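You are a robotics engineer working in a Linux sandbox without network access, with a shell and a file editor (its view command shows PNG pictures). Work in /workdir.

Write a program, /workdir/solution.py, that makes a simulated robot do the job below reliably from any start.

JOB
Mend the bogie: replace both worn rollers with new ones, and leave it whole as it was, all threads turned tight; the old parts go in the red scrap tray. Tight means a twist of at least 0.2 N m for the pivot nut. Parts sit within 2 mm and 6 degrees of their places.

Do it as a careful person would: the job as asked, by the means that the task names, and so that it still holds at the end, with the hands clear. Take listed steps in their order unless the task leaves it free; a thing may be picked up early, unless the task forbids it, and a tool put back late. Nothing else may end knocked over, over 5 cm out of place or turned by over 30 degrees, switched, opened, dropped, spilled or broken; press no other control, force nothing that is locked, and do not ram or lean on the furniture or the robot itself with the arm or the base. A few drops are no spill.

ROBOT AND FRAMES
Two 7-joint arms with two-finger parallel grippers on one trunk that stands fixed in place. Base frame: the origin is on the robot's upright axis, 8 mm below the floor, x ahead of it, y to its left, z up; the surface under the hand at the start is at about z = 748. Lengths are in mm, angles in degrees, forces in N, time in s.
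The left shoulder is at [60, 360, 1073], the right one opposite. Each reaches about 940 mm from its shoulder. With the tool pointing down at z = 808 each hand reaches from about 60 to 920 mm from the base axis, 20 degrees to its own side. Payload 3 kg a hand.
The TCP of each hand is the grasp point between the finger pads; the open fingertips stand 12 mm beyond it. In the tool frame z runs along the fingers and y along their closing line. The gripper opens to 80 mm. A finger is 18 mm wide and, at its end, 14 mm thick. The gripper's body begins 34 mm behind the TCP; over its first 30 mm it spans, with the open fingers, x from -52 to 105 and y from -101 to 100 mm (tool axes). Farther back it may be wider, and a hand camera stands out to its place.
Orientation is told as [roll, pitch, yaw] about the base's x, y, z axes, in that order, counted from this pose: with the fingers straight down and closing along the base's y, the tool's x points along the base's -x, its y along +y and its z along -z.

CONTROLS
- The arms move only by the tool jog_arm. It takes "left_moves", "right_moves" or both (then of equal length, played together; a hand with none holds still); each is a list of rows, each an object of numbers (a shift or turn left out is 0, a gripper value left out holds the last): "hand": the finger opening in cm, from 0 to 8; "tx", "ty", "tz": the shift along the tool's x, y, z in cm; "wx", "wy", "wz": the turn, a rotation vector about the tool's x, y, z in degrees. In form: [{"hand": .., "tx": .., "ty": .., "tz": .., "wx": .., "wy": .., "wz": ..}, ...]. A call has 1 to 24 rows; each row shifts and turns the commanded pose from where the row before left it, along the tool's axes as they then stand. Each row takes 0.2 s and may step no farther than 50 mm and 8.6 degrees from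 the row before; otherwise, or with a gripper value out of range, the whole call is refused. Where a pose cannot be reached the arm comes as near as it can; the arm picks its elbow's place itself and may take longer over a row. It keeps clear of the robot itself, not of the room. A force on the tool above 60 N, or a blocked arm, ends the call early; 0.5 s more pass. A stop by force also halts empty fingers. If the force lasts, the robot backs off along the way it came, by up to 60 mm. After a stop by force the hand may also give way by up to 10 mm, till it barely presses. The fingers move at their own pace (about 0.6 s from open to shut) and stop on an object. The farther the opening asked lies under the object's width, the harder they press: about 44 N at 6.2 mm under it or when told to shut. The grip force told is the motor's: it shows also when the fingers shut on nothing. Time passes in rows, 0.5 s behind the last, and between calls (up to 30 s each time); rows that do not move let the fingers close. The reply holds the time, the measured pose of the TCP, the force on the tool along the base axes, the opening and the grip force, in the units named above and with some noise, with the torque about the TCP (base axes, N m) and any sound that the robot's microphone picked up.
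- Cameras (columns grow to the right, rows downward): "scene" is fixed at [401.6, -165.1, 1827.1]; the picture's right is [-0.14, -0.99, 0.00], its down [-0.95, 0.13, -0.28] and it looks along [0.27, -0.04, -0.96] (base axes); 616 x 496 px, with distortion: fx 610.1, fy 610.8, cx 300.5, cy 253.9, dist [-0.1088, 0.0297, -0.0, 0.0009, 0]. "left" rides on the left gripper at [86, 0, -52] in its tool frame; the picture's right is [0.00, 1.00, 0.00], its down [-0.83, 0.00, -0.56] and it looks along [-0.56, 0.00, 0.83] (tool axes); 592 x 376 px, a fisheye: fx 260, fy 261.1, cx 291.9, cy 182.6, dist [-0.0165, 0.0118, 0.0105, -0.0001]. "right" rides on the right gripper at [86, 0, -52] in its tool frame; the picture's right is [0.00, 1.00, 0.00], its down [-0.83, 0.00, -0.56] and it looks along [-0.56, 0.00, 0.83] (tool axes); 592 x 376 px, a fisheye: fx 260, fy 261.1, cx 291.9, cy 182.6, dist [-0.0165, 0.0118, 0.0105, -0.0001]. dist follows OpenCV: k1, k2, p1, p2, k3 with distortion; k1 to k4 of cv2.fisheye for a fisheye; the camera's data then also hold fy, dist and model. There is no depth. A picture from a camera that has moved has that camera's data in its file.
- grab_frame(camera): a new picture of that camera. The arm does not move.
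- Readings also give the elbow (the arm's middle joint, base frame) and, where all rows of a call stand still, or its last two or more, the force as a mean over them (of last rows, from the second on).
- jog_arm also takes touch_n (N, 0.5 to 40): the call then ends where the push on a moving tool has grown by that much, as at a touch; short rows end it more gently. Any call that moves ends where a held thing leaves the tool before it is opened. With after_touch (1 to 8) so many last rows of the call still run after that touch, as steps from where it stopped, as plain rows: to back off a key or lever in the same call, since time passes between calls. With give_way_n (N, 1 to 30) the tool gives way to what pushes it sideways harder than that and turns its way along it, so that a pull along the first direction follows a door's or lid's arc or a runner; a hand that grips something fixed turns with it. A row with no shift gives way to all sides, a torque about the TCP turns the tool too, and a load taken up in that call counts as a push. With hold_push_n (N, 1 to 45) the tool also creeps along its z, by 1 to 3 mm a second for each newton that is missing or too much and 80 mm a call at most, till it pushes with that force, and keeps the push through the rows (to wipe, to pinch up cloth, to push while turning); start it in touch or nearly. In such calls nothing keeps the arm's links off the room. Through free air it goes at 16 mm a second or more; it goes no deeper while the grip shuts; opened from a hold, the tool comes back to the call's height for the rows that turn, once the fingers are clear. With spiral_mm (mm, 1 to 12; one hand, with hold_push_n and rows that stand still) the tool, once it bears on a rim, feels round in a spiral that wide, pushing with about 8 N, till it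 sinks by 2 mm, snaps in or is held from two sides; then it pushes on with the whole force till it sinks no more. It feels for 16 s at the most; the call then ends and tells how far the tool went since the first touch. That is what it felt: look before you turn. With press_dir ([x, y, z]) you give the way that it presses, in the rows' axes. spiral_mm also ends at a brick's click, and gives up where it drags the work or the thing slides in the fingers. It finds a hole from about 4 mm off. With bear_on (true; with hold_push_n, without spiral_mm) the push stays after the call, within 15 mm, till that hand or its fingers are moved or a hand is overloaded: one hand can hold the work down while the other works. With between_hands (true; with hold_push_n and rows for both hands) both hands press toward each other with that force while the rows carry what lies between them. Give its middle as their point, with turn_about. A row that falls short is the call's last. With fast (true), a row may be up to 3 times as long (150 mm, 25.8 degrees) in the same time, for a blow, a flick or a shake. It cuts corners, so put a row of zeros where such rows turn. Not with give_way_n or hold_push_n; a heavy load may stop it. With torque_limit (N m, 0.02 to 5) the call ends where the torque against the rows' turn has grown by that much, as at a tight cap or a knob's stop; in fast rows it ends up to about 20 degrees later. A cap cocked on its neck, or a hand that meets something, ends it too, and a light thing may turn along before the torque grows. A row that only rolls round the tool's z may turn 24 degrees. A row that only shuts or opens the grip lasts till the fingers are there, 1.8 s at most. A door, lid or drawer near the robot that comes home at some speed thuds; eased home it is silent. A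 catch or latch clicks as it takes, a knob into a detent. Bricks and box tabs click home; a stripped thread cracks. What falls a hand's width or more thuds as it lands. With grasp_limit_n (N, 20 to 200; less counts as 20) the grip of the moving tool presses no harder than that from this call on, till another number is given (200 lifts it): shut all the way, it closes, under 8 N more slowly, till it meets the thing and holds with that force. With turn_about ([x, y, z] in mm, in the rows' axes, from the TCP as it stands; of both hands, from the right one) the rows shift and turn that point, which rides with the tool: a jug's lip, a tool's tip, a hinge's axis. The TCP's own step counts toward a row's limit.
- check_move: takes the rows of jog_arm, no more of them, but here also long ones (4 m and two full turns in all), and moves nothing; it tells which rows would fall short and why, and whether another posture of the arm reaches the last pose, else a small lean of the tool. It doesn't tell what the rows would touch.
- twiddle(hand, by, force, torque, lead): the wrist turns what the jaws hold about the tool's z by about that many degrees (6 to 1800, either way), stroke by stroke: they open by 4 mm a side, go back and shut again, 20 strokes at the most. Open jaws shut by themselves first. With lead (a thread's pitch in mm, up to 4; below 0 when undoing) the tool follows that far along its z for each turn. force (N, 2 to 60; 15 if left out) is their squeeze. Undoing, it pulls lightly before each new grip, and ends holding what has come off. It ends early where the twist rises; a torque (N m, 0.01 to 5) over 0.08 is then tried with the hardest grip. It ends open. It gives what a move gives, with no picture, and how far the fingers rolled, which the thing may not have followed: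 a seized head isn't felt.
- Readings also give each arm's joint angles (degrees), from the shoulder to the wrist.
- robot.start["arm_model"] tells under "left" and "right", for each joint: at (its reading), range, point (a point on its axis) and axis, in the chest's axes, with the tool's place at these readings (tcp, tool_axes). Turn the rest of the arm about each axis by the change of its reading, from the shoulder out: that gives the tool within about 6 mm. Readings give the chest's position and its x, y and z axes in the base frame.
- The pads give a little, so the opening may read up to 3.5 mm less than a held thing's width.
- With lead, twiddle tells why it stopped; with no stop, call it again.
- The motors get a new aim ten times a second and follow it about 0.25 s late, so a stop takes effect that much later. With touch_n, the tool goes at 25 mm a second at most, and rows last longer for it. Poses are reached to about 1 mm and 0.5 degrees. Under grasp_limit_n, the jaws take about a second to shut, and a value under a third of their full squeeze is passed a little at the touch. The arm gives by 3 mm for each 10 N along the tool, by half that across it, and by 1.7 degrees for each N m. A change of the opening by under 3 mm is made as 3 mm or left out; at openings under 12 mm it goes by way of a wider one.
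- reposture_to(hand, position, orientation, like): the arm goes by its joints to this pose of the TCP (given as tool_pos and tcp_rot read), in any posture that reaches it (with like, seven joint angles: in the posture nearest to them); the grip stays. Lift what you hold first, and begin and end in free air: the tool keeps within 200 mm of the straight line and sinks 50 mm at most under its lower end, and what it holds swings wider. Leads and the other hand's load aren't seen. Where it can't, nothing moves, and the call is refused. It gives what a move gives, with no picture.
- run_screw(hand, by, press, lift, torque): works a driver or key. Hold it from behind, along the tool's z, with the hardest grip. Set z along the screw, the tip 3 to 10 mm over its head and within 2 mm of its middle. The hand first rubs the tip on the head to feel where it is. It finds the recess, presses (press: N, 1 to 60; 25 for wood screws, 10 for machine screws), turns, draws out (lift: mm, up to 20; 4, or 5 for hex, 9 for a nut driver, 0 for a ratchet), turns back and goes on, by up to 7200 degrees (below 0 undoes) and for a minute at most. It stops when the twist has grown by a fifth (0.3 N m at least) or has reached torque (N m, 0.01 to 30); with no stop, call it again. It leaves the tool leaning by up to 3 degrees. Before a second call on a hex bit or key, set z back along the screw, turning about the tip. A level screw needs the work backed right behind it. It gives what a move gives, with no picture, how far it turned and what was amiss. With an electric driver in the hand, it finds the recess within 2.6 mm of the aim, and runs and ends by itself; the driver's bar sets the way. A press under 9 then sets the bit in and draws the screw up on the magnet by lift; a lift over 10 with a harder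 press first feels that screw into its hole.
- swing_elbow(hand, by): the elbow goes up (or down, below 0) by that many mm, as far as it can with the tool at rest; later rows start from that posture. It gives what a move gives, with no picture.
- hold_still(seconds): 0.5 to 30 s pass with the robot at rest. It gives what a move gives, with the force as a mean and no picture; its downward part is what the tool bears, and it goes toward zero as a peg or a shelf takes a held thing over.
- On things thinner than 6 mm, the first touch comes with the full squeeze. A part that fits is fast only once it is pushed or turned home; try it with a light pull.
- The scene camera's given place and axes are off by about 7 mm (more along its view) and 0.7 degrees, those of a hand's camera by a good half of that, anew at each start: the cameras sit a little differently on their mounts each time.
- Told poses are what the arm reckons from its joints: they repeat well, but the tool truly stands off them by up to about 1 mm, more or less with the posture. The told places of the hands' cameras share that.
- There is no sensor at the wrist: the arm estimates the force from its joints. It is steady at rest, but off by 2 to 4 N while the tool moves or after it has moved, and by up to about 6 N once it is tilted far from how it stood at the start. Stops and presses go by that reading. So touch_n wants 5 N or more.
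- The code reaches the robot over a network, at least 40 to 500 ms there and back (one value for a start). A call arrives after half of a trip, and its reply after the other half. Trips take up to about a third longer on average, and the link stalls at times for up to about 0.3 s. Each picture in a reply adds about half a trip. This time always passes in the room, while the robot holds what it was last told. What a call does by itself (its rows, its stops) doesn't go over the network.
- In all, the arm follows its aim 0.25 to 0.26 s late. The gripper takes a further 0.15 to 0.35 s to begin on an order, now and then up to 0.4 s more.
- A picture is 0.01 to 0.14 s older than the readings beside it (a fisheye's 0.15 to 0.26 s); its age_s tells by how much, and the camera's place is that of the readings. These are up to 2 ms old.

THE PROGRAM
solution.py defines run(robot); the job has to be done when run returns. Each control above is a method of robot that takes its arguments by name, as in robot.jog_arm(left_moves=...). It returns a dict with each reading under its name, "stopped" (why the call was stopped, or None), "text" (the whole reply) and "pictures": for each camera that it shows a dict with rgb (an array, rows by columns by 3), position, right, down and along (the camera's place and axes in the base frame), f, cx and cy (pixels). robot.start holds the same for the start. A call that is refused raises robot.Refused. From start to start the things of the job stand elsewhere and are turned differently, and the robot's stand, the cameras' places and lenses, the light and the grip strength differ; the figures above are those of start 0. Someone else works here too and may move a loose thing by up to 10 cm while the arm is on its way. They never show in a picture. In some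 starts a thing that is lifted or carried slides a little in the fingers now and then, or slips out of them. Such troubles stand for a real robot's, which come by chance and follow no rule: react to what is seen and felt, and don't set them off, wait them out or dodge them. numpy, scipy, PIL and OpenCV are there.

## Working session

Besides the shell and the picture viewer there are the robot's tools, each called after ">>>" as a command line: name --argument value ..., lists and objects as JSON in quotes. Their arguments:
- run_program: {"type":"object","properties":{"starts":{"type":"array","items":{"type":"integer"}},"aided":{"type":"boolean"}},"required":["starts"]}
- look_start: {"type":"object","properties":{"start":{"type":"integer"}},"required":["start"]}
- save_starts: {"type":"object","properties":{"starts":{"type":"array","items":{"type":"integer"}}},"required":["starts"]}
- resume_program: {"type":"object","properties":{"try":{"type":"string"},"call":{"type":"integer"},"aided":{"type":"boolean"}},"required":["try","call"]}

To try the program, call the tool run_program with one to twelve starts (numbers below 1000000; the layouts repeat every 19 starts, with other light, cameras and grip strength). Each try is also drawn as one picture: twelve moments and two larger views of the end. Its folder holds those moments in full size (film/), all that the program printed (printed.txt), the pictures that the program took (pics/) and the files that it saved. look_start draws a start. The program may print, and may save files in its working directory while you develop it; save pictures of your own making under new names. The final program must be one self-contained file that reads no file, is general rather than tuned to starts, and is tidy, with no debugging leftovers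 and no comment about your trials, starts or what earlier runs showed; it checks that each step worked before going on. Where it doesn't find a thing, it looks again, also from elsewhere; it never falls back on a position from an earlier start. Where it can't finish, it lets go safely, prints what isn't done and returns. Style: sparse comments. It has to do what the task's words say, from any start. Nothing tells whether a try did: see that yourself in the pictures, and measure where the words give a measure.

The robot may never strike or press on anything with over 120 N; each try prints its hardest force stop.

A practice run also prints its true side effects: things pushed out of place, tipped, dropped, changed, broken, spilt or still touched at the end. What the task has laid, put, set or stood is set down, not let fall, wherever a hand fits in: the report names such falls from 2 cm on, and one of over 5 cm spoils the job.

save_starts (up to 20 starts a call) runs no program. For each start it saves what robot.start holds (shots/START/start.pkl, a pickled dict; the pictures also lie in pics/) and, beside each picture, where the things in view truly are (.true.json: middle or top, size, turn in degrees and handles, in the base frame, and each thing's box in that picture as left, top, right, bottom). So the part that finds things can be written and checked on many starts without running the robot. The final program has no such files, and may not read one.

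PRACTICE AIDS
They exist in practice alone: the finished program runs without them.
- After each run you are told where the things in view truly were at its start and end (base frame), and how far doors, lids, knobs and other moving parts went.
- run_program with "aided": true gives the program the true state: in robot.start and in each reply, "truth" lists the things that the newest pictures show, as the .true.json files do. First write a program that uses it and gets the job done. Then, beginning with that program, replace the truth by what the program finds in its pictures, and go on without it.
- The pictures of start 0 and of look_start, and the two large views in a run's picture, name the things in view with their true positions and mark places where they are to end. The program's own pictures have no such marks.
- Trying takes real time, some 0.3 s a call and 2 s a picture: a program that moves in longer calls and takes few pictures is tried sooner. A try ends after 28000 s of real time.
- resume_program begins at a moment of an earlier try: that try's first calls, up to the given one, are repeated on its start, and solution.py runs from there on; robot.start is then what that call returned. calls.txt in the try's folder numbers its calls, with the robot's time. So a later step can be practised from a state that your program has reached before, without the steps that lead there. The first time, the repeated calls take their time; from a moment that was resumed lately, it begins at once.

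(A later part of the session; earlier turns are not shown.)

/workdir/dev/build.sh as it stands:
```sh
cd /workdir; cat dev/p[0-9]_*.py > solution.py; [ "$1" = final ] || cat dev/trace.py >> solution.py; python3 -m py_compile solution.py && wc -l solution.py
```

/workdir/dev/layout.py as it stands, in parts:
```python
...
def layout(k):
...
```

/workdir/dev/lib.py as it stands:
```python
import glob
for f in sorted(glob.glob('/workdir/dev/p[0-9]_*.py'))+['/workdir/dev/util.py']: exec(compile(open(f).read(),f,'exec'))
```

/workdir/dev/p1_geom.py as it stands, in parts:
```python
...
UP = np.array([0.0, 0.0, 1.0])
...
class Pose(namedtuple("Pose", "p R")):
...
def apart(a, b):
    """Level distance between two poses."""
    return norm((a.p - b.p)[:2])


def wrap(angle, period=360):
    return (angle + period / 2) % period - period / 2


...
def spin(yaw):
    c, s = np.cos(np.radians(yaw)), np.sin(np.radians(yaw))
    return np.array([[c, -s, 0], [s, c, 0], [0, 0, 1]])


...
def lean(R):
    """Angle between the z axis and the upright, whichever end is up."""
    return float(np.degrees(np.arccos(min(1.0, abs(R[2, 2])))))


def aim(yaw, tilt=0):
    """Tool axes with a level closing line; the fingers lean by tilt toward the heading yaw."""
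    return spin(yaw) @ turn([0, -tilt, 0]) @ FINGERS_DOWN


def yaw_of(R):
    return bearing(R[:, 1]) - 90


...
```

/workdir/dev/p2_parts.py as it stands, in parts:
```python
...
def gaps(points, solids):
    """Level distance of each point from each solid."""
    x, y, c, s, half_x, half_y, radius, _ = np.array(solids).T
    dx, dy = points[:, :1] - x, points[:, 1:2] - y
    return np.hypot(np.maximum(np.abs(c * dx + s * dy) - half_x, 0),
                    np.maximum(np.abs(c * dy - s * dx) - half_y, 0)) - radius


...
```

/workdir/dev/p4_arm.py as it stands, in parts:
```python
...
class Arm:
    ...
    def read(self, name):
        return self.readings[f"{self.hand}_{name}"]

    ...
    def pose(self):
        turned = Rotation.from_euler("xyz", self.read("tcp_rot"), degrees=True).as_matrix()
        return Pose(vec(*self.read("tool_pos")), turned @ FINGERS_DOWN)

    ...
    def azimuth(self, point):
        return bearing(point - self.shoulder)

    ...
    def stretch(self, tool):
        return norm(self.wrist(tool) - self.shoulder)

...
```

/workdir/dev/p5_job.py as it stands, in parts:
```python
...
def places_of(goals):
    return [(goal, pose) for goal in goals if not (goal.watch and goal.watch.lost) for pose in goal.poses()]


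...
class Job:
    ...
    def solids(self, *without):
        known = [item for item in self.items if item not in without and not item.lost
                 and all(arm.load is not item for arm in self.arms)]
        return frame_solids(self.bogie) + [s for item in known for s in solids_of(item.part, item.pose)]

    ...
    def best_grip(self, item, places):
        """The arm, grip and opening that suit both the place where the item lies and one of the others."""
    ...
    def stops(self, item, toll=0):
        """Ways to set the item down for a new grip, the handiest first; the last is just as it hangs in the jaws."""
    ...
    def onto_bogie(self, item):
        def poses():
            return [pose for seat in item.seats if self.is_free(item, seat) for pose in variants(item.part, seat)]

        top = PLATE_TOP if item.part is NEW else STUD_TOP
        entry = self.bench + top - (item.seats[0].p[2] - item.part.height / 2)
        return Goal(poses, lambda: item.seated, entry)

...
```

View /workdir/runs/058_start13/film.png

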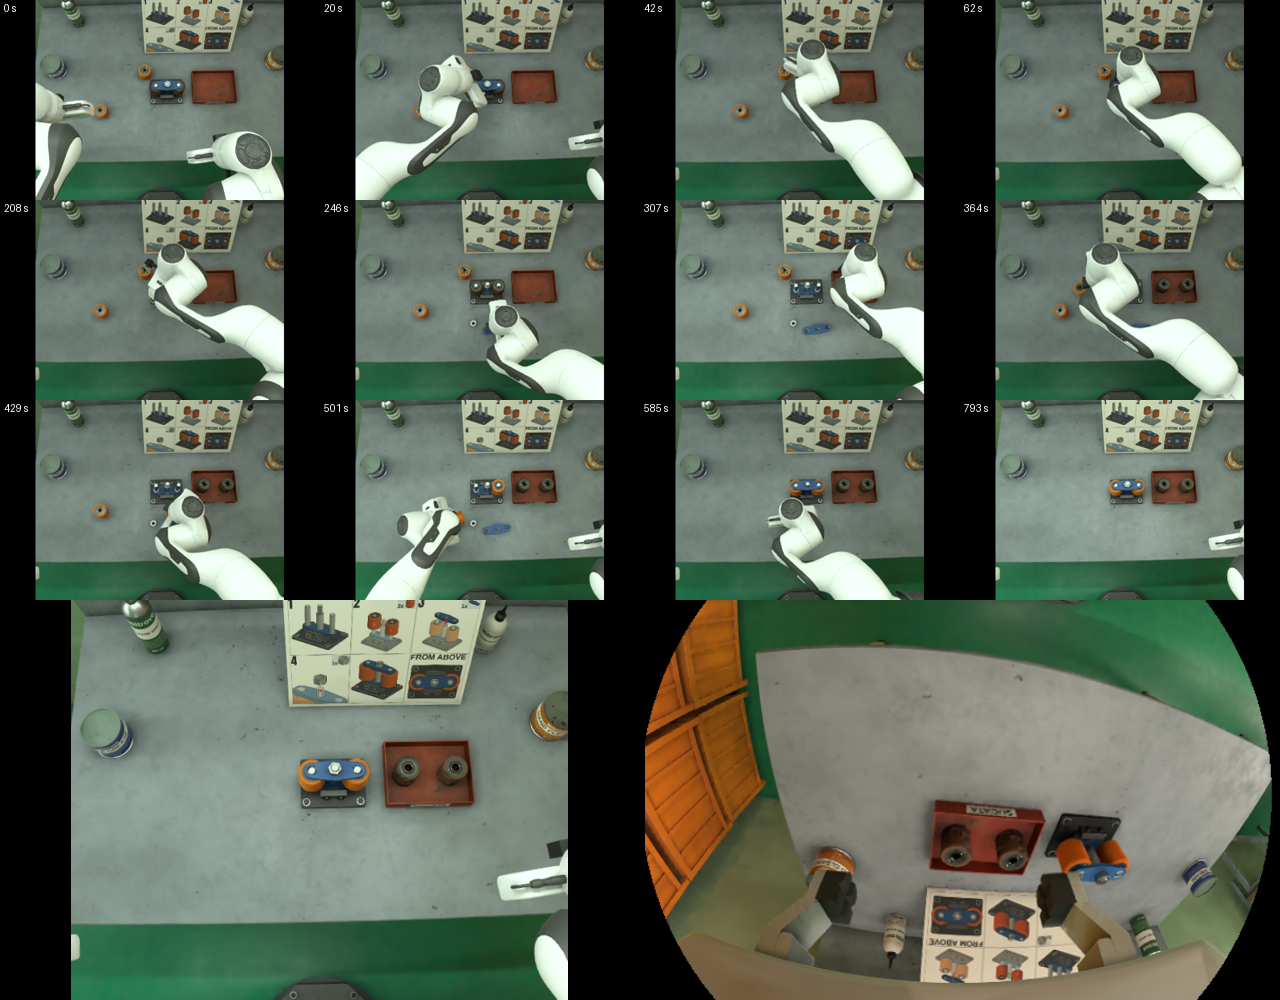

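```bash
cd /workdir && cat > /tmp/a.py <<'EOF'
exec(open('dev/layout.py').read())
from collections import Counter
rng=np.random.default_rng(1); C=Counter()
for k in range(19):
    j=layout(k)
    for it in j.new:
        p0=it.pose.p.copy(); sol=j.solids(it); n=0
        while n<7:
            p=p0+spin(rng.uniform(0,360))[:,0]*rng.uniform(50,100)*(n>0)
            need=min(a.stretch(Pose(p+UP*23,aim(a.azimuth(p),45))) for a in j.arms)
            if n and (gaps(p[None],sol).min()<35 or need>705): continue
            it.pose=Pose(p,np.eye(3))
            b=j.best_grip(it,places_of([j.onto_bogie(it)]+j.stops(it,8)))
            s=b and round(apart(b[1],it.pose)); C[(n>0,s)]+=1
            if s!=0: print(k,n,p.round(),'need %.0f gap %.0f'%(need,gaps(p[None],sol).min()),b and '%s short %.0f tilt %.0f yaw %.0f str %.0f'%(b[0].hand,apart(b[1],it.pose),lean(b[1].R),wrap(yaw_of(b[1].R)-b[0].azimuth(p)),b[0].stretch(b[1])))
            n+=1
        it.pose=Pose(p0,np.eye(3))
print(C)
EOF
time python3 /tmp/a.py
```

```text
18 2 [898.  84. 770.] need 702 gap 166 left short 6 tilt 42 yaw -2 str 697
Counter({(True, 0): 227, (False, 0): 38, (True, 6): 1})
real	1m35.026s
user	1m34.796s
sys	0m0.086s
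```

```bash
cd /workdir && sh dev/build.sh final && awk 'length>120' solution.py; grep -n "open(\|pickle\|truth\|INJECT\|LONGEST" solution.py; mkdir -p dev/bak10 && cp dev/p[0-9]_*.py dev/bak10/ && cp solution.py dev/final_059.py; md5sum solution.py; diff dev/final_056.py solution.py
```

```text
1591 solution.py
1142eddf14551be06a61cffec2e19c03  solution.py
573c573
< SHORTEST_STRETCH, EASY_STRETCH, LONGEST_STRETCH = 300.0, 690.0, 710.0
---
> SHORTEST_STRETCH, EASY_STRETCH, LONG_STRETCH, FULL_STRETCH = 300.0, 690.0, 710.0, 717.5
849c849,851
<         return [Pose(UP * (23 if cramped else 18), aim(yaw, tilt)) for yaw in yaws for tilt in tilts]
---
>         pinches = [Pose(UP * 23 - spin(yaw)[:, 0] * np.sign(tilt) * short, aim(yaw, tilt))
>                    for yaw in yaws for tilt in (-48, 42) for short in (6, 12, 18, 24) if cramped]
>         return [Pose(UP * (23 if cramped else 18), aim(yaw, tilt)) for yaw in yaws for tilt in tilts] + pinches
875c877
<     """Tool poses at which the jaws can close on the item; many more, and shallower, for a cramped place."""
---
>     """Tool poses at which the jaws can close on the item; many more, and shallower, for a cramped or far place."""
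1152c1154
<     def effort(self, arm, tool, hand, solids, slack=0):
---
>     def effort(self, arm, tool, hand, solids, slack=0, reach=LONG_STRETCH):
1155c1157
<         if max(stretches) > LONGEST_STRETCH + slack or min(stretches) < SHORTEST_STRETCH - 5 * slack:
---
>         if max(stretches) > reach + slack or min(stretches) < SHORTEST_STRETCH - 5 * slack:
1184c1186
<         for cramped in (False, True):
---
>         for cramped, reach in ((False, LONG_STRETCH), (True, FULL_STRETCH)):
1187,1188c1189,1190
<             options = [(self.effort(arm, grip, hand, solids) + toll + apart(grip, item.pose) ** 2 / 50, arm, grip)
<                        for grip in grips(item, cramped) for arm in self.arms]
---
>             options = [(self.effort(arm, grip, hand, solids, reach=reach) + toll + apart(grip, item.pose) ** 2 / 50,
>                         arm, grip) for grip in grips(item, cramped) for arm in self.arms]
1304c1306
<                     regrip |= apart(arm.pose, arm.pose @ arm.held) > 18
---
>                     regrip |= apart(arm.pose, arm.pose @ arm.held) > 10
1334c1336
<             self.travel(arm, arm.within_reach(lookout, LONGEST_STRETCH), 80)
---
>             self.travel(arm, arm.within_reach(lookout, LONG_STRETCH), 80)
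```

>>> run_program --starts '[700,701,702,703,704,705,706,707,708,709,710,711]'

```text
start 700: the program ran to its end; ended at 774 s after 256 calls; force stops 0; side effects: none; picture: runs/059_start700/film.png
truly, at the start (base frame, mm): side plate middle [780.0, -147.0, 837.0], turned -95.0 degrees; new roller middle [813.0, 127.0, 763.0], turned -104.0 degrees; new roller middle [824.0, 26.0, 763.0], turned 112.0 degrees; pivot nut middle [780.0, -147.0, 849.0], turned -95.0 degrees; worn roller middle [785.0, -99.0, 801.0], turned -95.0 degrees; worn roller middle [776.0, -195.0, 801.0], turned -95.0 degrees; red scrap tray top [774.0, -367.0, 737.0], turned -95.0 degrees
truly, at the end (base frame, mm): side plate middle [781.0, -147.0, 837.0], turned -95.0 degrees; new roller middle [785.0, -99.0, 801.0], turned -140.0 degrees; new roller middle [776.0, -195.0, 801.0], turned 121.0 degrees; pivot nut middle [780.0, -147.0, 849.0], turned -48.0 degrees; worn roller middle [781.0, -316.0, 767.0], turned -126.0 degrees; worn roller middle [768.0, -421.0, 767.0], turned -111.0 degrees; red scrap tray top [774.0, -367.0, 737.0], turned -95.0 degrees; red steel tray middle [774.0, -367.0, 751.0], turned -95.0 degrees
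The bogie is mended.

start 701: the program ran to its end; ended at 844 s after 281 calls; force stops 0; side effects: none; picture: runs/059_start701/film.png
truly, at the start (base frame, mm): side plate middle [744.0, -16.0, 844.0], turned -91.0 degrees; new roller middle [904.0, 265.0, 770.0], turned -65.0 degrees; new roller middle [724.0, 204.0, 770.0], turned -61.0 degrees; pivot nut middle [744.0, -16.0, 857.0], turned 40.0 degrees; worn roller middle [745.0, 32.0, 808.0], turned -91.0 degrees; worn roller middle [744.0, -64.0, 808.0], turned -91.0 degrees; red scrap tray top [756.0, -236.0, 744.0], turned -91.0 degrees; red steel tray middle [756.0, -236.0, 758.0], turned -91.0 degrees
truly, at the end (base frame, mm): side plate middle [744.0, -16.0, 844.0], turned -91.0 degrees; new roller middle [745.0, 31.0, 808.0], turned -110.0 degrees; new roller middle [744.0, -64.0, 808.0], turned -93.0 degrees; pivot nut middle [744.0, -16.0, 857.0], turned -166.0 degrees; worn roller middle [757.0, -184.0, 774.0], turned -91.0 degrees; worn roller middle [759.0, -287.0, 774.0], turned -60.0 degrees; red scrap tray top [756.0, -236.0, 744.0], turned -91.0 degrees
The bogie is mended.

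start 702: the program ran to its end; ended at 730 s after 260 calls; force stops 0; side effects: none; picture: runs/059_start702/film.png
truly, at the start (base frame, mm): side plate middle [772.0, -219.0, 844.0], turned -95.0 degrees; new roller middle [770.0, -64.0, 770.0], turned -120.0 degrees; new roller middle [836.0, 40.0, 770.0], turned 162.0 degrees; pivot nut middle [772.0, -219.0, 858.0], turned 138.0 degrees; worn roller middle [776.0, -171.0, 808.0], turned -95.0 degrees; worn roller middle [767.0, -267.0, 808.0], turned -95.0 degrees; red scrap tray top [767.0, -439.0, 744.0], turned -95.0 degrees
truly, at the end (base frame, mm): side plate middle [772.0, -219.0, 844.0], turned -95.0 degrees; new roller middle [776.0, -171.0, 808.0], turned -112.0 degrees; new roller middle [767.0, -267.0, 808.0], turned -160.0 degrees; pivot nut middle [772.0, -219.0, 857.0], turned 135.0 degrees; worn roller middle [762.0, -491.0, 774.0], turned -129.0 degrees; worn roller middle [796.0, -394.0, 774.0], turned -63.0 degrees; red scrap tray top [768.0, -439.0, 744.0], turned -95.0 degrees; red steel tray middle [768.0, -439.0, 758.0], turned -95.0 degrees
The bogie is mended.

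start 703: the program ran to its end; ended at 773 s after 259 calls; force stops 0; side effects: none; picture: runs/059_start703/film.png
truly, at the start (base frame, mm): side plate middle [740.0, -228.0, 852.0], turned -97.0 degrees; new roller middle [660.0, -120.0, 778.0], turned -164.0 degrees; new roller middle [831.0, -90.0, 778.0], turned -111.0 degrees; pivot nut middle [740.0, -228.0, 865.0], turned -97.0 degrees; worn roller middle [745.0, -181.0, 816.0], turned -97.0 degrees; worn roller middle [734.0, -276.0, 816.0], turned -97.0 degrees; red scrap tray top [728.0, -449.0, 752.0], turned -97.0 degrees; red steel tray middle [728.0, -449.0, 766.0], turned -97.0 degrees
truly, at the end (base frame, mm): side plate middle [740.0, -229.0, 852.0], turned -97.0 degrees; new roller middle [746.0, -181.0, 816.0], turned -111.0 degrees; new roller middle [734.0, -276.0, 816.0], turned -73.0 degrees; pivot nut middle [740.0, -228.0, 865.0], turned -108.0 degrees; worn roller middle [736.0, -396.0, 782.0], turned -122.0 degrees; worn roller middle [721.0, -500.0, 782.0], turned -112.0 degrees; red scrap tray top [728.0, -449.0, 752.0], turned -97.0 degrees; red steel tray middle [728.0, -449.0, 766.0], turned -97.0 degrees
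The bogie is mended.

start 704: the program ran to its end; ended at 824 s after 288 calls; force stops 0; side effects: none; picture: runs/059_start704/film.png
truly, at the start (base frame, mm): side plate middle [756.0, 94.0, 842.0], turned -85.0 degrees; new roller middle [646.0, 251.0, 768.0], turned -109.0 degrees; new roller middle [800.0, 271.0, 768.0], turned 84.0 degrees; pivot nut middle [756.0, 94.0, 854.0], turned -85.0 degrees; worn roller middle [752.0, 142.0, 806.0], turned -85.0 degrees; worn roller middle [761.0, 46.0, 806.0], turned -85.0 degrees; red scrap tray top [792.0, -124.0, 742.0], turned -85.0 degrees; red steel tray middle [792.0, -124.0, 756.0], turned -85.0 degrees
truly, at the end (base frame, mm): side plate middle [756.0, 94.0, 842.0], turned -85.0 degrees; new roller middle [752.0, 142.0, 806.0], turned -133.0 degrees; new roller middle [761.0, 46.0, 806.0], turned 58.0 degrees; pivot nut middle [756.0, 94.0, 854.0], turned 19.0 degrees; worn roller middle [788.0, -75.0, 772.0], turned -85.0 degrees; worn roller middle [798.0, -176.0, 772.0], turned -70.0 degrees; red scrap tray top [792.0, -124.0, 742.0], turned -85.0 degrees
The bogie is mended.

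start 705: the program ran to its end; ended at 760 s after 275 calls; force stops 0; side effects: none; picture: runs/059_start705/film.png
truly, at the start (base frame, mm): side plate middle [775.0, -38.0, 834.0], turned -96.0 degrees; new roller middle [699.0, 156.0, 760.0], turned 174.0 degrees; new roller middle [824.0, 199.0, 760.0], turned -71.0 degrees; pivot nut middle [775.0, -38.0, 847.0], turned -2.0 degrees; worn roller middle [781.0, 9.0, 798.0], turned -96.0 degrees; worn roller middle [770.0, -86.0, 798.0], turned -96.0 degrees; red scrap tray top [766.0, -259.0, 734.0], turned -96.0 degrees
truly, at the end (base frame, mm): side plate middle [776.0, -38.0, 834.0], turned -96.0 degrees; new roller middle [770.0, -86.0, 798.0], turned -177.0 degrees; new roller middle [780.0, 9.0, 798.0], turned -122.0 degrees; pivot nut middle [775.0, -38.0, 847.0], turned -113.0 degrees; worn roller middle [773.0, -207.0, 764.0], turned -112.0 degrees; worn roller middle [759.0, -311.0, 764.0], turned -81.0 degrees; red scrap tray top [767.0, -259.0, 734.0], turned -96.0 degrees
The bogie is mended.

start 706: the program ran to its end; ended at 901 s after 282 calls; force stops 0; side effects: none; picture: runs/059_start706/film.png
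truly, at the start (base frame, mm): side plate middle [778.0, 70.0, 841.0], turned -84.0 degrees; new roller middle [620.0, 100.0, 767.0], turned 15.0 degrees; new roller middle [671.0, 337.0, 767.0], turned 16.0 degrees; pivot nut middle [778.0, 70.0, 854.0], turned -84.0 degrees; worn roller middle [773.0, 118.0, 805.0], turned -84.0 degrees; worn roller middle [782.0, 22.0, 805.0], turned -84.0 degrees; red scrap tray top [814.0, -148.0, 741.0], turned -84.0 degrees; red steel tray middle [814.0, -148.0, 755.0], turned -84.0 degrees
truly, at the end (base frame, mm): side plate middle [778.0, 70.0, 841.0], turned -85.0 degrees; new roller middle [773.0, 117.0, 805.0], turned 5.0 degrees; new roller middle [782.0, 22.0, 805.0], turned -23.0 degrees; pivot nut middle [778.0, 70.0, 854.0], turned -105.0 degrees; worn roller middle [771.0, -89.0, 771.0], turned -40.0 degrees; worn roller middle [822.0, -202.0, 771.0], turned -84.0 degrees; red scrap tray top [815.0, -148.0, 741.0], turned -85.0 degrees
The bogie is mended.

start 707: the program ran to its end; ended at 656 s after 239 calls; force stops 0; side effects: none; picture: runs/059_start707/film.png
truly, at the start (base frame, mm): side plate middle [738.0, -128.0, 835.0], turned -96.0 degrees; new roller middle [692.0, 14.0, 761.0], turned 65.0 degrees; new roller middle [812.0, 176.0, 761.0], turned 118.0 degrees; pivot nut middle [738.0, -128.0, 851.0], turned 132.0 degrees; worn roller middle [743.0, -80.0, 799.0], turned -96.0 degrees; worn roller middle [732.0, -176.0, 799.0], turned -96.0 degrees; red scrap tray top [729.0, -348.0, 735.0], turned -96.0 degrees; red steel tray middle [729.0, -348.0, 749.0], turned -96.0 degrees
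truly, at the end (base frame, mm): side plate middle [738.0, -128.0, 835.0], turned -96.0 degrees; new roller middle [732.0, -175.0, 799.0], turned 43.0 degrees; new roller middle [743.0, -80.0, 799.0], turned 66.0 degrees; pivot nut middle [738.0, -128.0, 848.0], turned 129.0 degrees; worn roller middle [736.0, -297.0, 765.0], turned -127.0 degrees; worn roller middle [722.0, -400.0, 765.0], turned -111.0 degrees; red scrap tray top [729.0, -348.0, 735.0], turned -96.0 degrees; red steel tray middle [729.0, -348.0, 749.0], turned -96.0 degrees
The bogie is mended.

start 708: the program ran to its end; ended at 664 s after 240 calls; force stops 0; side effects: none; picture: runs/059_start708/film.png
truly, at the start (base frame, mm): side plate middle [762.0, -30.0, 843.0], turned -93.0 degrees; new roller middle [846.0, 232.0, 769.0], turned -14.0 degrees; new roller middle [715.0, 267.0, 769.0], turned -160.0 degrees; pivot nut middle [762.0, -30.0, 860.0], turned -172.0 degrees; worn roller middle [764.0, 18.0, 807.0], turned -93.0 degrees; worn roller middle [759.0, -78.0, 807.0], turned -93.0 degrees; red scrap tray top [766.0, -250.0, 743.0], turned -93.0 degrees; red steel tray middle [766.0, -250.0, 757.0], turned -93.0 degrees
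truly, at the end (base frame, mm): side plate middle [762.0, -30.0, 843.0], turned -93.0 degrees; new roller middle [764.0, 18.0, 807.0], turned -62.0 degrees; new roller middle [759.0, -78.0, 807.0], turned 168.0 degrees; pivot nut middle [762.0, -30.0, 856.0], turned -111.0 degrees; worn roller middle [768.0, -199.0, 773.0], turned -108.0 degrees; worn roller middle [766.0, -303.0, 773.0], turned -77.0 degrees; red scrap tray top [766.0, -250.0, 743.0], turned -93.0 degrees
The bogie is mended.

start 709: the program ran to its end; ended at 934 s after 328 calls; force stops 0; side effects: none; picture: runs/059_start709/film.png
truly, at the start (base frame, mm): side plate middle [747.0, 51.0, 835.0], turned -86.0 degrees; new roller middle [763.0, 249.0, 761.0], turned -11.0 degrees; new roller middle [635.0, 297.0, 761.0], turned -10.0 degrees; pivot nut middle [747.0, 51.0, 849.0], turned 81.0 degrees; worn roller middle [743.0, 99.0, 799.0], turned -86.0 degrees; worn roller middle [750.0, 3.0, 799.0], turned -86.0 degrees; red scrap tray top [776.0, -167.0, 735.0], turned -86.0 degrees
truly, at the end (base frame, mm): side plate middle [747.0, 51.0, 835.0], turned -86.0 degrees; new roller middle [744.0, 99.0, 799.0], turned -38.0 degrees; new roller middle [750.0, 3.0, 799.0], turned -51.0 degrees; pivot nut middle [747.0, 51.0, 848.0], turned 11.0 degrees; worn roller middle [774.0, -115.0, 765.0], turned -86.0 degrees; worn roller middle [782.0, -220.0, 765.0], turned -71.0 degrees; red scrap tray top [776.0, -167.0, 735.0], turned -86.0 degrees
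The bogie is mended.

start 710: the program ran to its end; ended at 707 s after 240 calls; force stops 0; side effects: none; picture: runs/059_start710/film.png
truly, at the start (base frame, mm): side plate middle [762.0, 68.0, 840.0], turned -87.0 degrees; new roller middle [852.0, 251.0, 766.0], turned 73.0 degrees; new roller middle [781.0, 410.0, 766.0], turned -165.0 degrees; pivot nut middle [762.0, 68.0, 853.0], turned -87.0 degrees; worn roller middle [760.0, 116.0, 804.0], turned -87.0 degrees; worn roller middle [764.0, 20.0, 804.0], turned -87.0 degrees; red scrap tray top [787.0, -151.0, 740.0], turned -87.0 degrees
truly, at the end (base frame, mm): side plate middle [762.0, 68.0, 840.0], turned -87.0 degrees; new roller middle [760.0, 115.0, 804.0], turned 30.0 degrees; new roller middle [764.0, 19.0, 804.0], turned 138.0 degrees; pivot nut middle [762.0, 68.0, 853.0], turned 17.0 degrees; worn roller middle [785.0, -101.0, 770.0], turned -87.0 degrees; worn roller middle [790.0, -207.0, 770.0], turned -72.0 degrees; red scrap tray top [787.0, -151.0, 740.0], turned -87.0 degrees
The bogie is mended.

start 711: the program ran to its end; ended at 701 s after 238 calls; force stops 0; side effects: none; picture: runs/059_start711/film.png
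truly, at the start (base frame, mm): side plate middle [769.0, -121.0, 853.0], turned -93.0 degrees; new roller middle [827.0, 204.0, 779.0], turned 91.0 degrees; new roller middle [615.0, -39.0, 779.0], turned -13.0 degrees; pivot nut middle [769.0, -121.0, 869.0], turned -168.0 degrees; worn roller middle [771.0, -73.0, 817.0], turned -93.0 degrees; worn roller middle [766.0, -169.0, 817.0], turned -93.0 degrees; red scrap tray top [773.0, -341.0, 753.0], turned -93.0 degrees; red steel tray middle [773.0, -341.0, 767.0], turned -93.0 degrees
truly, at the end (base frame, mm): side plate middle [769.0, -121.0, 853.0], turned -93.0 degrees; new roller middle [771.0, -73.0, 817.0], turned 59.0 degrees; new roller middle [767.0, -169.0, 817.0], turned -120.0 degrees; pivot nut middle [769.0, -121.0, 865.0], turned -168.0 degrees; worn roller middle [777.0, -288.0, 783.0], turned -123.0 degrees; worn roller middle [775.0, -396.0, 783.0], turned -107.0 degrees; red scrap tray top [773.0, -341.0, 753.0], turned -93.0 degrees; red steel tray middle [773.0, -341.0, 767.0], turned -93.0 degrees
The bogie is mended.
```

>>> run_program --starts '[712,713,714,715,716,717,718,719,720,721,722,723]'

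```text
start 712: the program ran to its end; ended at 727 s after 241 calls; force stops 0; side effects: none; picture: runs/060_start712/film.png
truly, at the start (base frame, mm): side plate middle [776.0, -106.0, 835.0], turned -90.0 degrees; new roller middle [853.0, 126.0, 761.0], turned 106.0 degrees; new roller middle [668.0, -16.0, 761.0], turned -92.0 degrees; pivot nut middle [776.0, -106.0, 851.0], turned -169.0 degrees; worn roller middle [775.0, -58.0, 799.0], turned -90.0 degrees; worn roller middle [776.0, -154.0, 799.0], turned -90.0 degrees; red scrap tray top [791.0, -326.0, 735.0], turned -90.0 degrees
truly, at the end (base frame, mm): side plate middle [775.0, -106.0, 835.0], turned -90.0 degrees; new roller middle [776.0, -58.0, 799.0], turned 62.0 degrees; new roller middle [776.0, -154.0, 799.0], turned -167.0 degrees; pivot nut middle [776.0, -106.0, 847.0], turned -167.0 degrees; worn roller middle [792.0, -274.0, 765.0], turned -120.0 degrees; worn roller middle [794.0, -379.0, 765.0], turned -105.0 degrees; red scrap tray top [791.0, -326.0, 735.0], turned -90.0 degrees
The bogie is mended.

start 713: the program ran to its end; ended at 824 s after 308 calls; force stops 0; side effects: none; picture: runs/060_start713/film.png
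truly, at the start (base frame, mm): side plate middle [797.0, -102.0, 853.0], turned -96.0 degrees; new roller middle [655.0, -99.0, 779.0], turned 64.0 degrees; new roller middle [738.0, 141.0, 779.0], turned 61.0 degrees; pivot nut middle [797.0, -102.0, 870.0], turned -106.0 degrees; worn roller middle [802.0, -54.0, 817.0], turned -96.0 degrees; worn roller middle [792.0, -149.0, 817.0], turned -96.0 degrees; red scrap tray top [788.0, -322.0, 753.0], turned -96.0 degrees; red steel tray middle [788.0, -322.0, 767.0], turned -96.0 degrees
truly, at the end (base frame, mm): side plate middle [797.0, -102.0, 853.0], turned -97.0 degrees; new roller middle [802.0, -54.0, 817.0], turned -46.0 degrees; new roller middle [792.0, -149.0, 817.0], turned 69.0 degrees; pivot nut middle [797.0, -102.0, 866.0], turned -107.0 degrees; worn roller middle [796.0, -270.0, 783.0], turned -112.0 degrees; worn roller middle [783.0, -373.0, 783.0], turned -80.0 degrees; red scrap tray top [788.0, -322.0, 753.0], turned -96.0 degrees
The bogie is mended.

start 714: the program ran to its end; ended at 1379 s after 359 calls; force stops 0; side effects: none; picture: runs/060_start714/film.png
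truly, at the start (base frame, mm): side plate middle [760.0, -116.0, 839.0], turned -94.0 degrees; new roller middle [651.0, -13.0, 765.0], turned -66.0 degrees; new roller middle [764.0, 181.0, 765.0], turned 65.0 degrees; pivot nut middle [760.0, -116.0, 854.0], turned -16.0 degrees; worn roller middle [764.0, -68.0, 803.0], turned -94.0 degrees; worn roller middle [756.0, -164.0, 803.0], turned -94.0 degrees; red scrap tray top [758.0, -337.0, 739.0], turned -94.0 degrees; red steel tray middle [758.0, -337.0, 753.0], turned -94.0 degrees
truly, at the end (base frame, mm): side plate middle [760.0, -117.0, 839.0], turned -94.0 degrees; new roller middle [757.0, -164.0, 803.0], turned -41.0 degrees; new roller middle [764.0, -69.0, 803.0], turned 31.0 degrees; pivot nut middle [760.0, -116.0, 851.0], turned 11.0 degrees; worn roller middle [763.0, -285.0, 769.0], turned -123.0 degrees; worn roller middle [754.0, -391.0, 769.0], turned -64.0 degrees; red scrap tray top [758.0, -337.0, 739.0], turned -94.0 degrees; red steel tray middle [758.0, -337.0, 753.0], turned -94.0 degrees
The bogie is mended.

start 715: the program ran to its end; ended at 753 s after 282 calls; force stops 0; side effects: none; picture: runs/060_start715/film.png
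truly, at the start (base frame, mm): side plate middle [768.0, -54.0, 851.0], turned -87.0 degrees; new roller middle [756.0, 102.0, 777.0], turned 79.0 degrees; new roller middle [749.0, 262.0, 777.0], turned 144.0 degrees; pivot nut middle [768.0, -54.0, 867.0], turned 78.0 degrees; worn roller middle [766.0, -6.0, 815.0], turned -87.0 degrees; worn roller middle [770.0, -102.0, 815.0], turned -87.0 degrees; red scrap tray top [793.0, -273.0, 751.0], turned -87.0 degrees; red steel tray middle [793.0, -273.0, 765.0], turned -87.0 degrees
truly, at the end (base frame, mm): side plate middle [768.0, -54.0, 851.0], turned -87.0 degrees; new roller middle [766.0, -6.0, 815.0], turned 66.0 degrees; new roller middle [770.0, -102.0, 815.0], turned 147.0 degrees; pivot nut middle [768.0, -54.0, 864.0], turned -39.0 degrees; worn roller middle [793.0, -221.0, 781.0], turned -117.0 degrees; worn roller middle [795.0, -327.0, 781.0], turned -72.0 degrees; red scrap tray top [793.0, -273.0, 751.0], turned -87.0 degrees
The bogie is mended.

start 716: the program ran to its end; ended at 738 s after 262 calls; force stops 0; side effects: none; picture: runs/060_start716/film.png
truly, at the start (base frame, mm): side plate middle [768.0, -119.0, 839.0], turned -97.0 degrees; new roller middle [866.0, -32.0, 765.0], turned -17.0 degrees; new roller middle [710.0, 183.0, 765.0], turned -158.0 degrees; pivot nut middle [768.0, -119.0, 854.0], turned 64.0 degrees; worn roller middle [773.0, -71.0, 803.0], turned -97.0 degrees; worn roller middle [762.0, -167.0, 803.0], turned -97.0 degrees; red scrap tray top [757.0, -339.0, 739.0], turned -97.0 degrees; red steel tray middle [757.0, -339.0, 753.0], turned -97.0 degrees
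truly, at the end (base frame, mm): side plate middle [768.0, -119.0, 839.0], turned -97.0 degrees; new roller middle [762.0, -167.0, 803.0], turned 36.0 degrees; new roller middle [773.0, -72.0, 803.0], turned 166.0 degrees; pivot nut middle [768.0, -119.0, 851.0], turned -46.0 degrees; worn roller middle [764.0, -287.0, 769.0], turned -127.0 degrees; worn roller middle [752.0, -392.0, 769.0], turned -66.0 degrees; red scrap tray top [757.0, -339.0, 739.0], turned -97.0 degrees; red steel tray middle [757.0, -339.0, 753.0], turned -97.0 degrees
The bogie is mended.

start 717: the program ran to its end; ended at 792 s after 256 calls; force stops 0; side effects: none; picture: runs/060_start717/film.png
truly, at the start (base frame, mm): side plate middle [757.0, -96.0, 853.0], turned -94.0 degrees; new roller middle [846.0, 51.0, 779.0], turned -41.0 degrees; new roller middle [619.0, -12.0, 779.0], turned 90.0 degrees; pivot nut middle [757.0, -96.0, 869.0], turned 91.0 degrees; worn roller middle [761.0, -48.0, 817.0], turned -94.0 degrees; worn roller middle [754.0, -144.0, 817.0], turned -94.0 degrees; red scrap tray top [757.0, -316.0, 753.0], turned -94.0 degrees
truly, at the end (base frame, mm): side plate middle [757.0, -95.0, 853.0], turned -94.0 degrees; new roller middle [761.0, -48.0, 817.0], turned -105.0 degrees; new roller middle [754.0, -144.0, 817.0], turned 69.0 degrees; pivot nut middle [757.0, -96.0, 865.0], turned -110.0 degrees; worn roller middle [762.0, -264.0, 783.0], turned -94.0 degrees; worn roller middle [752.0, -369.0, 783.0], turned -109.0 degrees; red scrap tray top [757.0, -316.0, 753.0], turned -94.0 degrees; red steel tray middle [757.0, -316.0, 767.0], turned -94.0 degrees
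The bogie is mended.

start 718: the program ran to its end; ended at 710 s after 249 calls; force stops 0; side effects: none; picture: runs/060_start718/film.png
truly, at the start (base frame, mm): side plate middle [773.0, -78.0, 844.0], turned -91.0 degrees; new roller middle [814.0, 115.0, 770.0], turned 128.0 degrees; new roller middle [639.0, 200.0, 770.0], turned -115.0 degrees; pivot nut middle [773.0, -78.0, 859.0], turned 121.0 degrees; worn roller middle [774.0, -30.0, 808.0], turned -91.0 degrees; worn roller middle [772.0, -126.0, 808.0], turned -91.0 degrees; red scrap tray top [784.0, -298.0, 744.0], turned -91.0 degrees; red steel tray middle [784.0, -298.0, 758.0], turned -91.0 degrees
truly, at the end (base frame, mm): side plate middle [774.0, -78.0, 844.0], turned -91.0 degrees; new roller middle [775.0, -30.0, 808.0], turned 112.0 degrees; new roller middle [772.0, -126.0, 808.0], turned -102.0 degrees; pivot nut middle [773.0, -78.0, 856.0], turned -168.0 degrees; worn roller middle [787.0, -245.0, 774.0], turned -122.0 degrees; worn roller middle [783.0, -352.0, 774.0], turned -106.0 degrees; red scrap tray top [784.0, -298.0, 744.0], turned -91.0 degrees
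The bogie is mended.

start 719: the program ran to its end; ended at 838 s after 268 calls; force stops 0; side effects: none; picture: runs/060_start719/film.png
truly, at the start (base frame, mm): side plate middle [780.0, -147.0, 837.0], turned -95.0 degrees; new roller middle [813.0, 127.0, 763.0], turned -104.0 degrees; new roller middle [824.0, 25.0, 763.0], turned 112.0 degrees; pivot nut middle [780.0, -147.0, 849.0], turned -95.0 degrees; worn roller middle [785.0, -99.0, 801.0], turned -95.0 degrees; worn roller middle [776.0, -195.0, 801.0], turned -95.0 degrees; red scrap tray top [774.0, -367.0, 737.0], turned -95.0 degrees; red steel tray middle [774.0, -367.0, 751.0], turned -95.0 degrees
truly, at the end (base frame, mm): side plate middle [781.0, -147.0, 837.0], turned -96.0 degrees; new roller middle [785.0, -99.0, 801.0], turned -141.0 degrees; new roller middle [776.0, -195.0, 801.0], turned 121.0 degrees; pivot nut middle [780.0, -147.0, 849.0], turned -51.0 degrees; worn roller middle [780.0, -315.0, 767.0], turned -126.0 degrees; worn roller middle [771.0, -419.0, 767.0], turned -65.0 degrees; red scrap tray top [774.0, -367.0, 737.0], turned -95.0 degrees
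The bogie is mended.

start 720: the program ran to its end; ended at 698 s after 248 calls; force stops 0; side effects: none; picture: runs/060_start720/film.png
truly, at the start (base frame, mm): side plate middle [744.0, -17.0, 844.0], turned -91.0 degrees; new roller middle [905.0, 265.0, 770.0], turned -65.0 degrees; new roller middle [724.0, 204.0, 770.0], turned -61.0 degrees; pivot nut middle [744.0, -17.0, 857.0], turned 40.0 degrees; worn roller middle [745.0, 31.0, 808.0], turned -91.0 degrees; worn roller middle [744.0, -65.0, 808.0], turned -91.0 degrees; red scrap tray top [756.0, -237.0, 744.0], turned -91.0 degrees; red steel tray middle [756.0, -237.0, 758.0], turned -91.0 degrees
truly, at the end (base frame, mm): side plate middle [744.0, -17.0, 844.0], turned -91.0 degrees; new roller middle [745.0, 31.0, 808.0], turned -111.0 degrees; new roller middle [744.0, -65.0, 808.0], turned -93.0 degrees; pivot nut middle [744.0, -17.0, 857.0], turned -108.0 degrees; worn roller middle [757.0, -186.0, 774.0], turned -91.0 degrees; worn roller middle [756.0, -292.0, 774.0], turned -106.0 degrees; red scrap tray top [756.0, -237.0, 744.0], turned -91.0 degrees
The bogie is mended.

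start 721: the program ran to its end; ended at 642 s after 227 calls; force stops 0; side effects: none; picture: runs/060_start721/film.png
truly, at the start (base frame, mm): side plate middle [772.0, -219.0, 844.0], turned -95.0 degrees; new roller middle [770.0, -64.0, 770.0], turned -120.0 degrees; new roller middle [836.0, 40.0, 770.0], turned 162.0 degrees; pivot nut middle [772.0, -219.0, 858.0], turned 138.0 degrees; worn roller middle [776.0, -171.0, 808.0], turned -95.0 degrees; worn roller middle [767.0, -267.0, 808.0], turned -95.0 degrees; red scrap tray top [767.0, -439.0, 744.0], turned -95.0 degrees; red steel tray middle [767.0, -439.0, 758.0], turned -95.0 degrees
truly, at the end (base frame, mm): side plate middle [772.0, -219.0, 844.0], turned -95.0 degrees; new roller middle [776.0, -171.0, 808.0], turned -110.0 degrees; new roller middle [768.0, -267.0, 808.0], turned -159.0 degrees; pivot nut middle [772.0, -219.0, 857.0], turned 135.0 degrees; worn roller middle [772.0, -388.0, 774.0], turned -125.0 degrees; worn roller middle [766.0, -492.0, 774.0], turned -65.0 degrees; red scrap tray top [767.0, -439.0, 744.0], turned -95.0 degrees; red steel tray middle [767.0, -439.0, 758.0], turned -95.0 degrees
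The bogie is mended.

start 722: the program ran to its end; ended at 739 s after 247 calls; force stops 0; side effects: none; picture: runs/060_start722/film.png
truly, at the start (base frame, mm): side plate middle [740.0, -228.0, 852.0], turned -97.0 degrees; new roller middle [660.0, -120.0, 778.0], turned -164.0 degrees; new roller middle [831.0, -90.0, 778.0], turned -111.0 degrees; pivot nut middle [740.0, -228.0, 865.0], turned -97.0 degrees; worn roller middle [745.0, -181.0, 816.0], turned -97.0 degrees; worn roller middle [734.0, -276.0, 816.0], turned -97.0 degrees; red scrap tray top [728.0, -449.0, 752.0], turned -97.0 degrees
truly, at the end (base frame, mm): side plate middle [739.0, -229.0, 852.0], turned -97.0 degrees; new roller middle [734.0, -276.0, 816.0], turned 129.0 degrees; new roller middle [746.0, -181.0, 816.0], turned -93.0 degrees; pivot nut middle [740.0, -228.0, 865.0], turned -112.0 degrees; worn roller middle [683.0, -506.0, 782.0], turned -130.0 degrees; worn roller middle [761.0, -403.0, 782.0], turned -63.0 degrees; red scrap tray top [728.0, -449.0, 752.0], turned -97.0 degrees; red steel tray middle [728.0, -449.0, 766.0], turned -97.0 degrees
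The bogie is mended.

start 723: the program ran to its end; ended at 707 s after 240 calls; force stops 0; side effects: none; picture: runs/060_start723/film.png
truly, at the start (base frame, mm): side plate middle [756.0, 94.0, 842.0], turned -85.0 degrees; new roller middle [646.0, 251.0, 768.0], turned -109.0 degrees; new roller middle [800.0, 271.0, 768.0], turned 84.0 degrees; pivot nut middle [756.0, 94.0, 854.0], turned -85.0 degrees; worn roller middle [752.0, 142.0, 806.0], turned -85.0 degrees; worn roller middle [761.0, 46.0, 806.0], turned -85.0 degrees; red scrap tray top [792.0, -123.0, 742.0], turned -85.0 degrees
truly, at the end (base frame, mm): side plate middle [756.0, 94.0, 842.0], turned -85.0 degrees; new roller middle [761.0, 46.0, 806.0], turned -149.0 degrees; new roller middle [752.0, 142.0, 806.0], turned 59.0 degrees; pivot nut middle [756.0, 94.0, 854.0], turned 22.0 degrees; worn roller middle [786.0, -72.0, 772.0], turned -85.0 degrees; worn roller middle [797.0, -178.0, 772.0], turned -69.0 degrees; red scrap tray top [792.0, -124.0, 742.0], turned -85.0 degrees
The bogie is mended.
```

```bash
cd /workdir && for d in runs/059_* runs/060_*; do echo "$d slips $(grep -c hold_still $d/calls.txt) twiddles $(grep -c twiddle $d/calls.txt)"; done; grep -n -B1 -A1 "twiddle\|hold_still\|reposture" runs/060_start714/calls.txt | cut -c1-120; ls runs/060_start714 runs/060_start714/film
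```

```text
runs/059_start700 slips 0 twiddles 6
runs/059_start701 slips 0 twiddles 6
runs/059_start702 slips 3 twiddles 5
runs/059_start703 slips 2 twiddles 5
runs/059_start704 slips 0 twiddles 7
runs/059_start705 slips 2 twiddles 6
runs/059_start706 slips 0 twiddles 7
runs/059_start707 slips 0 twiddles 5
runs/059_start708 slips 0 twiddles 5
runs/059_start709 slips 2 twiddles 7
runs/059_start710 slips 0 twiddles 6
runs/059_start711 slips 0 twiddles 5
runs/060_start712 slips 0 twiddles 5
runs/060_start713 slips 1 twiddles 5
runs/060_start714 slips 2 twiddles 12
runs/060_start715 slips 0 twiddles 5
runs/060_start716 slips 0 twiddles 5
runs/060_start717 slips 0 twiddles 5
runs/060_start718 slips 0 twiddles 5
runs/060_start719 slips 1 twiddles 6
runs/060_start720 slips 0 twiddles 6
runs/060_start721 slips 0 twiddles 5
runs/060_start722 slips 1 twiddles 5
runs/060_start723 slips 0 twiddles 6
35-35 59.6 s jog_arm
36:36 126.1 s twiddle
37-37 127.1 s jog_arm
--
44-44 140.4 s jog_arm
45:45 208.3 s twiddle
46-46 209.5 s jog_arm
--
56-56 227.4 s jog_arm
57:57 300.7 s twiddle
58-58 301.9 s jog_arm
--
68-68 318.9 s jog_arm
69:69 391.2 s twiddle
70-70 392.2 s jog_arm
--
83-83 413.3 s jog_arm
84:84 486.2 s twiddle
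85-85 487.2 s jog_arm
--
95-95 505.2 s jog_arm
96:96 579.7 s twiddle
97-97 580.7 s jog_arm
--
109-109 600.8 s jog_arm
110:110 674.1 s twiddle
111-111 675.3 s jog_arm
--
121-121 693.4 s jog_arm
122:122 767.4 s twiddle
123-123 768.6 s jog_arm
--
133-133 786.4 s jog_arm
134:134 860.9 s twiddle
135-135 861.9 s jog_arm
--
147-147 882.6 s jog_arm
148:148 884.2 s hold_still
149-149 885.0 s jog_arm
--
196-196 981.6 s jog_arm
197:197 983.2 s hold_still
198-198 984.0 s jog_arm
--
309-309 1161.6 s jog_arm
310:310 1227.4 s twiddle
311-311 1228.7 s jog_arm
--
319-319 1243.0 s jog_arm
320:320 1309.4 s twiddle
321-321 1310.6 s jog_arm
--
342-342 1343.3 s jog_arm
343:343 1356.1 s twiddle
344-344 1357.1 s jog_arm
runs/060_start714:
calls.txt
film
film.png
pics
printed.txt
solution.py

runs/060_start714/film:
00_0s.png
01_21s.png
02_41s.png
03_53s.png
04_135s.png
05_301s.png
06_412s.png
07_674s.png
08_915s.png
09_1019s.png
10_1227s.png
11_1379s.png
```

View /workdir/runs/060_start714/film.png

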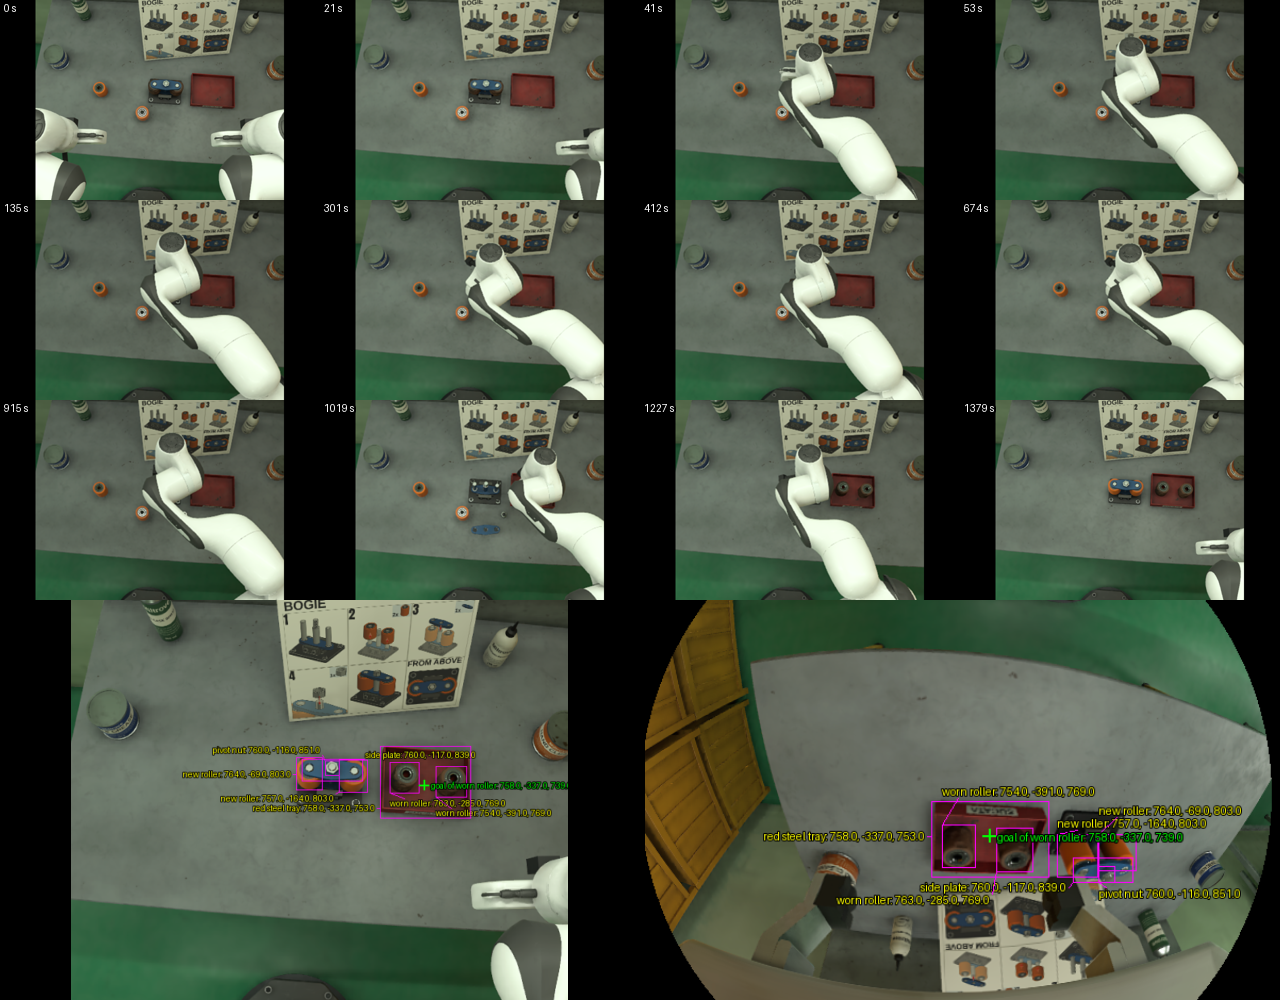

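```bash
cd /workdir && sed -n 44,150p runs/060_start714/calls.txt | tr '\n' ';'; cat > solution.py <<'EOF'
def run(robot):
    s=robot.start
    print(s['stopped'],[(k,s[k]) for k in s if k.startswith('right_') and 'joint' not in k and 'elbow' not in k])
    print(s['text'][-500:])
    for k in range(8):
        o=robot.jog_arm(right_moves=[{'tz':-0.05},{'tx':0},{'tx':0}]); print(o['stopped'],o['right_tool_pos'],o['right_force'],o['right_gripper_width'])
EOF
```

```text
44 140.4 s jog_arm;45 208.3 s twiddle;46 209.5 s jog_arm;47 210.5 s jog_arm;48 211.5 s jog_arm;49 216.7 s jog_arm;50 217.9 s jog_arm;51 218.0 s grab_frame;52 220.8 s jog_arm;53 223.0 s jog_arm;54 224.7 s jog_arm;55 225.9 s jog_arm;56 227.4 s jog_arm;57 300.7 s twiddle;58 301.9 s jog_arm;59 302.9 s jog_arm;60 303.9 s jog_arm;61 309.1 s jog_arm;62 310.3 s jog_arm;63 310.4 s grab_frame;64 313.1 s jog_arm;65 315.4 s jog_arm;66 316.6 s jog_arm;67 317.9 s jog_arm;68 318.9 s jog_arm;69 391.2 s twiddle;70 392.2 s jog_arm;71 393.2 s jog_arm;72 394.2 s jog_arm;73 399.4 s jog_arm;74 400.6 s jog_arm;75 400.8 s grab_frame;76 403.4 s jog_arm;77 405.7 s jog_arm;78 406.9 s jog_arm;79 408.1 s jog_arm;80 409.3 s jog_arm;81 411.0 s jog_arm;82 412.3 s jog_arm;83 413.3 s jog_arm;84 486.2 s twiddle;85 487.2 s jog_arm;86 488.2 s jog_arm;87 489.2 s jog_arm;88 494.4 s jog_arm;89 495.6 s jog_arm;90 495.7 s grab_frame;91 498.4 s jog_arm;92 500.6 s jog_arm;93 502.4 s jog_arm;94 503.7 s jog_arm;95 505.2 s jog_arm;96 579.7 s twiddle;97 580.7 s jog_arm;98 581.7 s jog_arm;99 582.5 s jog_arm;100 583.7 s jog_arm;101 584.9 s jog_arm;102 590.2 s jog_arm;103 591.4 s jog_arm;104 591.5 s grab_frame;105 594.2 s jog_arm;106 596.4 s jog_arm;107 598.1 s jog_arm;108 599.3 s jog_arm;109 600.8 s jog_arm;110 674.1 s twiddle;111 675.3 s jog_arm;112 676.3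 s jog_arm;113 677.3 s jog_arm;114 682.5 s jog_arm;115 683.7 s jog_arm;116 684.0 s grab_frame;117 686.7 s jog_arm;118 688.9 s jog_arm;119 690.6 s jog_arm;120 691.9 s jog_arm;121 693.4 s jog_arm;122 767.4 s twiddle;123 768.6 s jog_arm;124 769.6 s jog_arm;125 770.6 s jog_arm;126 775.9 s jog_arm;127 777.1 s jog_arm;128 777.2 s grab_frame;129 779.9 s jog_arm;130 782.1 s jog_arm;131 783.8 s jog_arm;132 785.0 s jog_arm;133 786.4 s jog_arm;134 860.9 s twiddle;135 861.9 s jog_arm;136 862.9 s jog_arm;137 863.9 s jog_arm;138 869.1 s jog_arm;139 870.4 s jog_arm;140 870.5 s grab_frame;141 873.2 s jog_arm;142 875.4 s jog_arm;143 877.3 s jog_arm;144 878.7 s jog_arm;145 880.0 s jog_arm;146 880.1 s grab_frame;147 882.6 s jog_arm;148 884.2 s hold_still;149 885.0 s jog_arm;150 886.5 s jog_arm;
```

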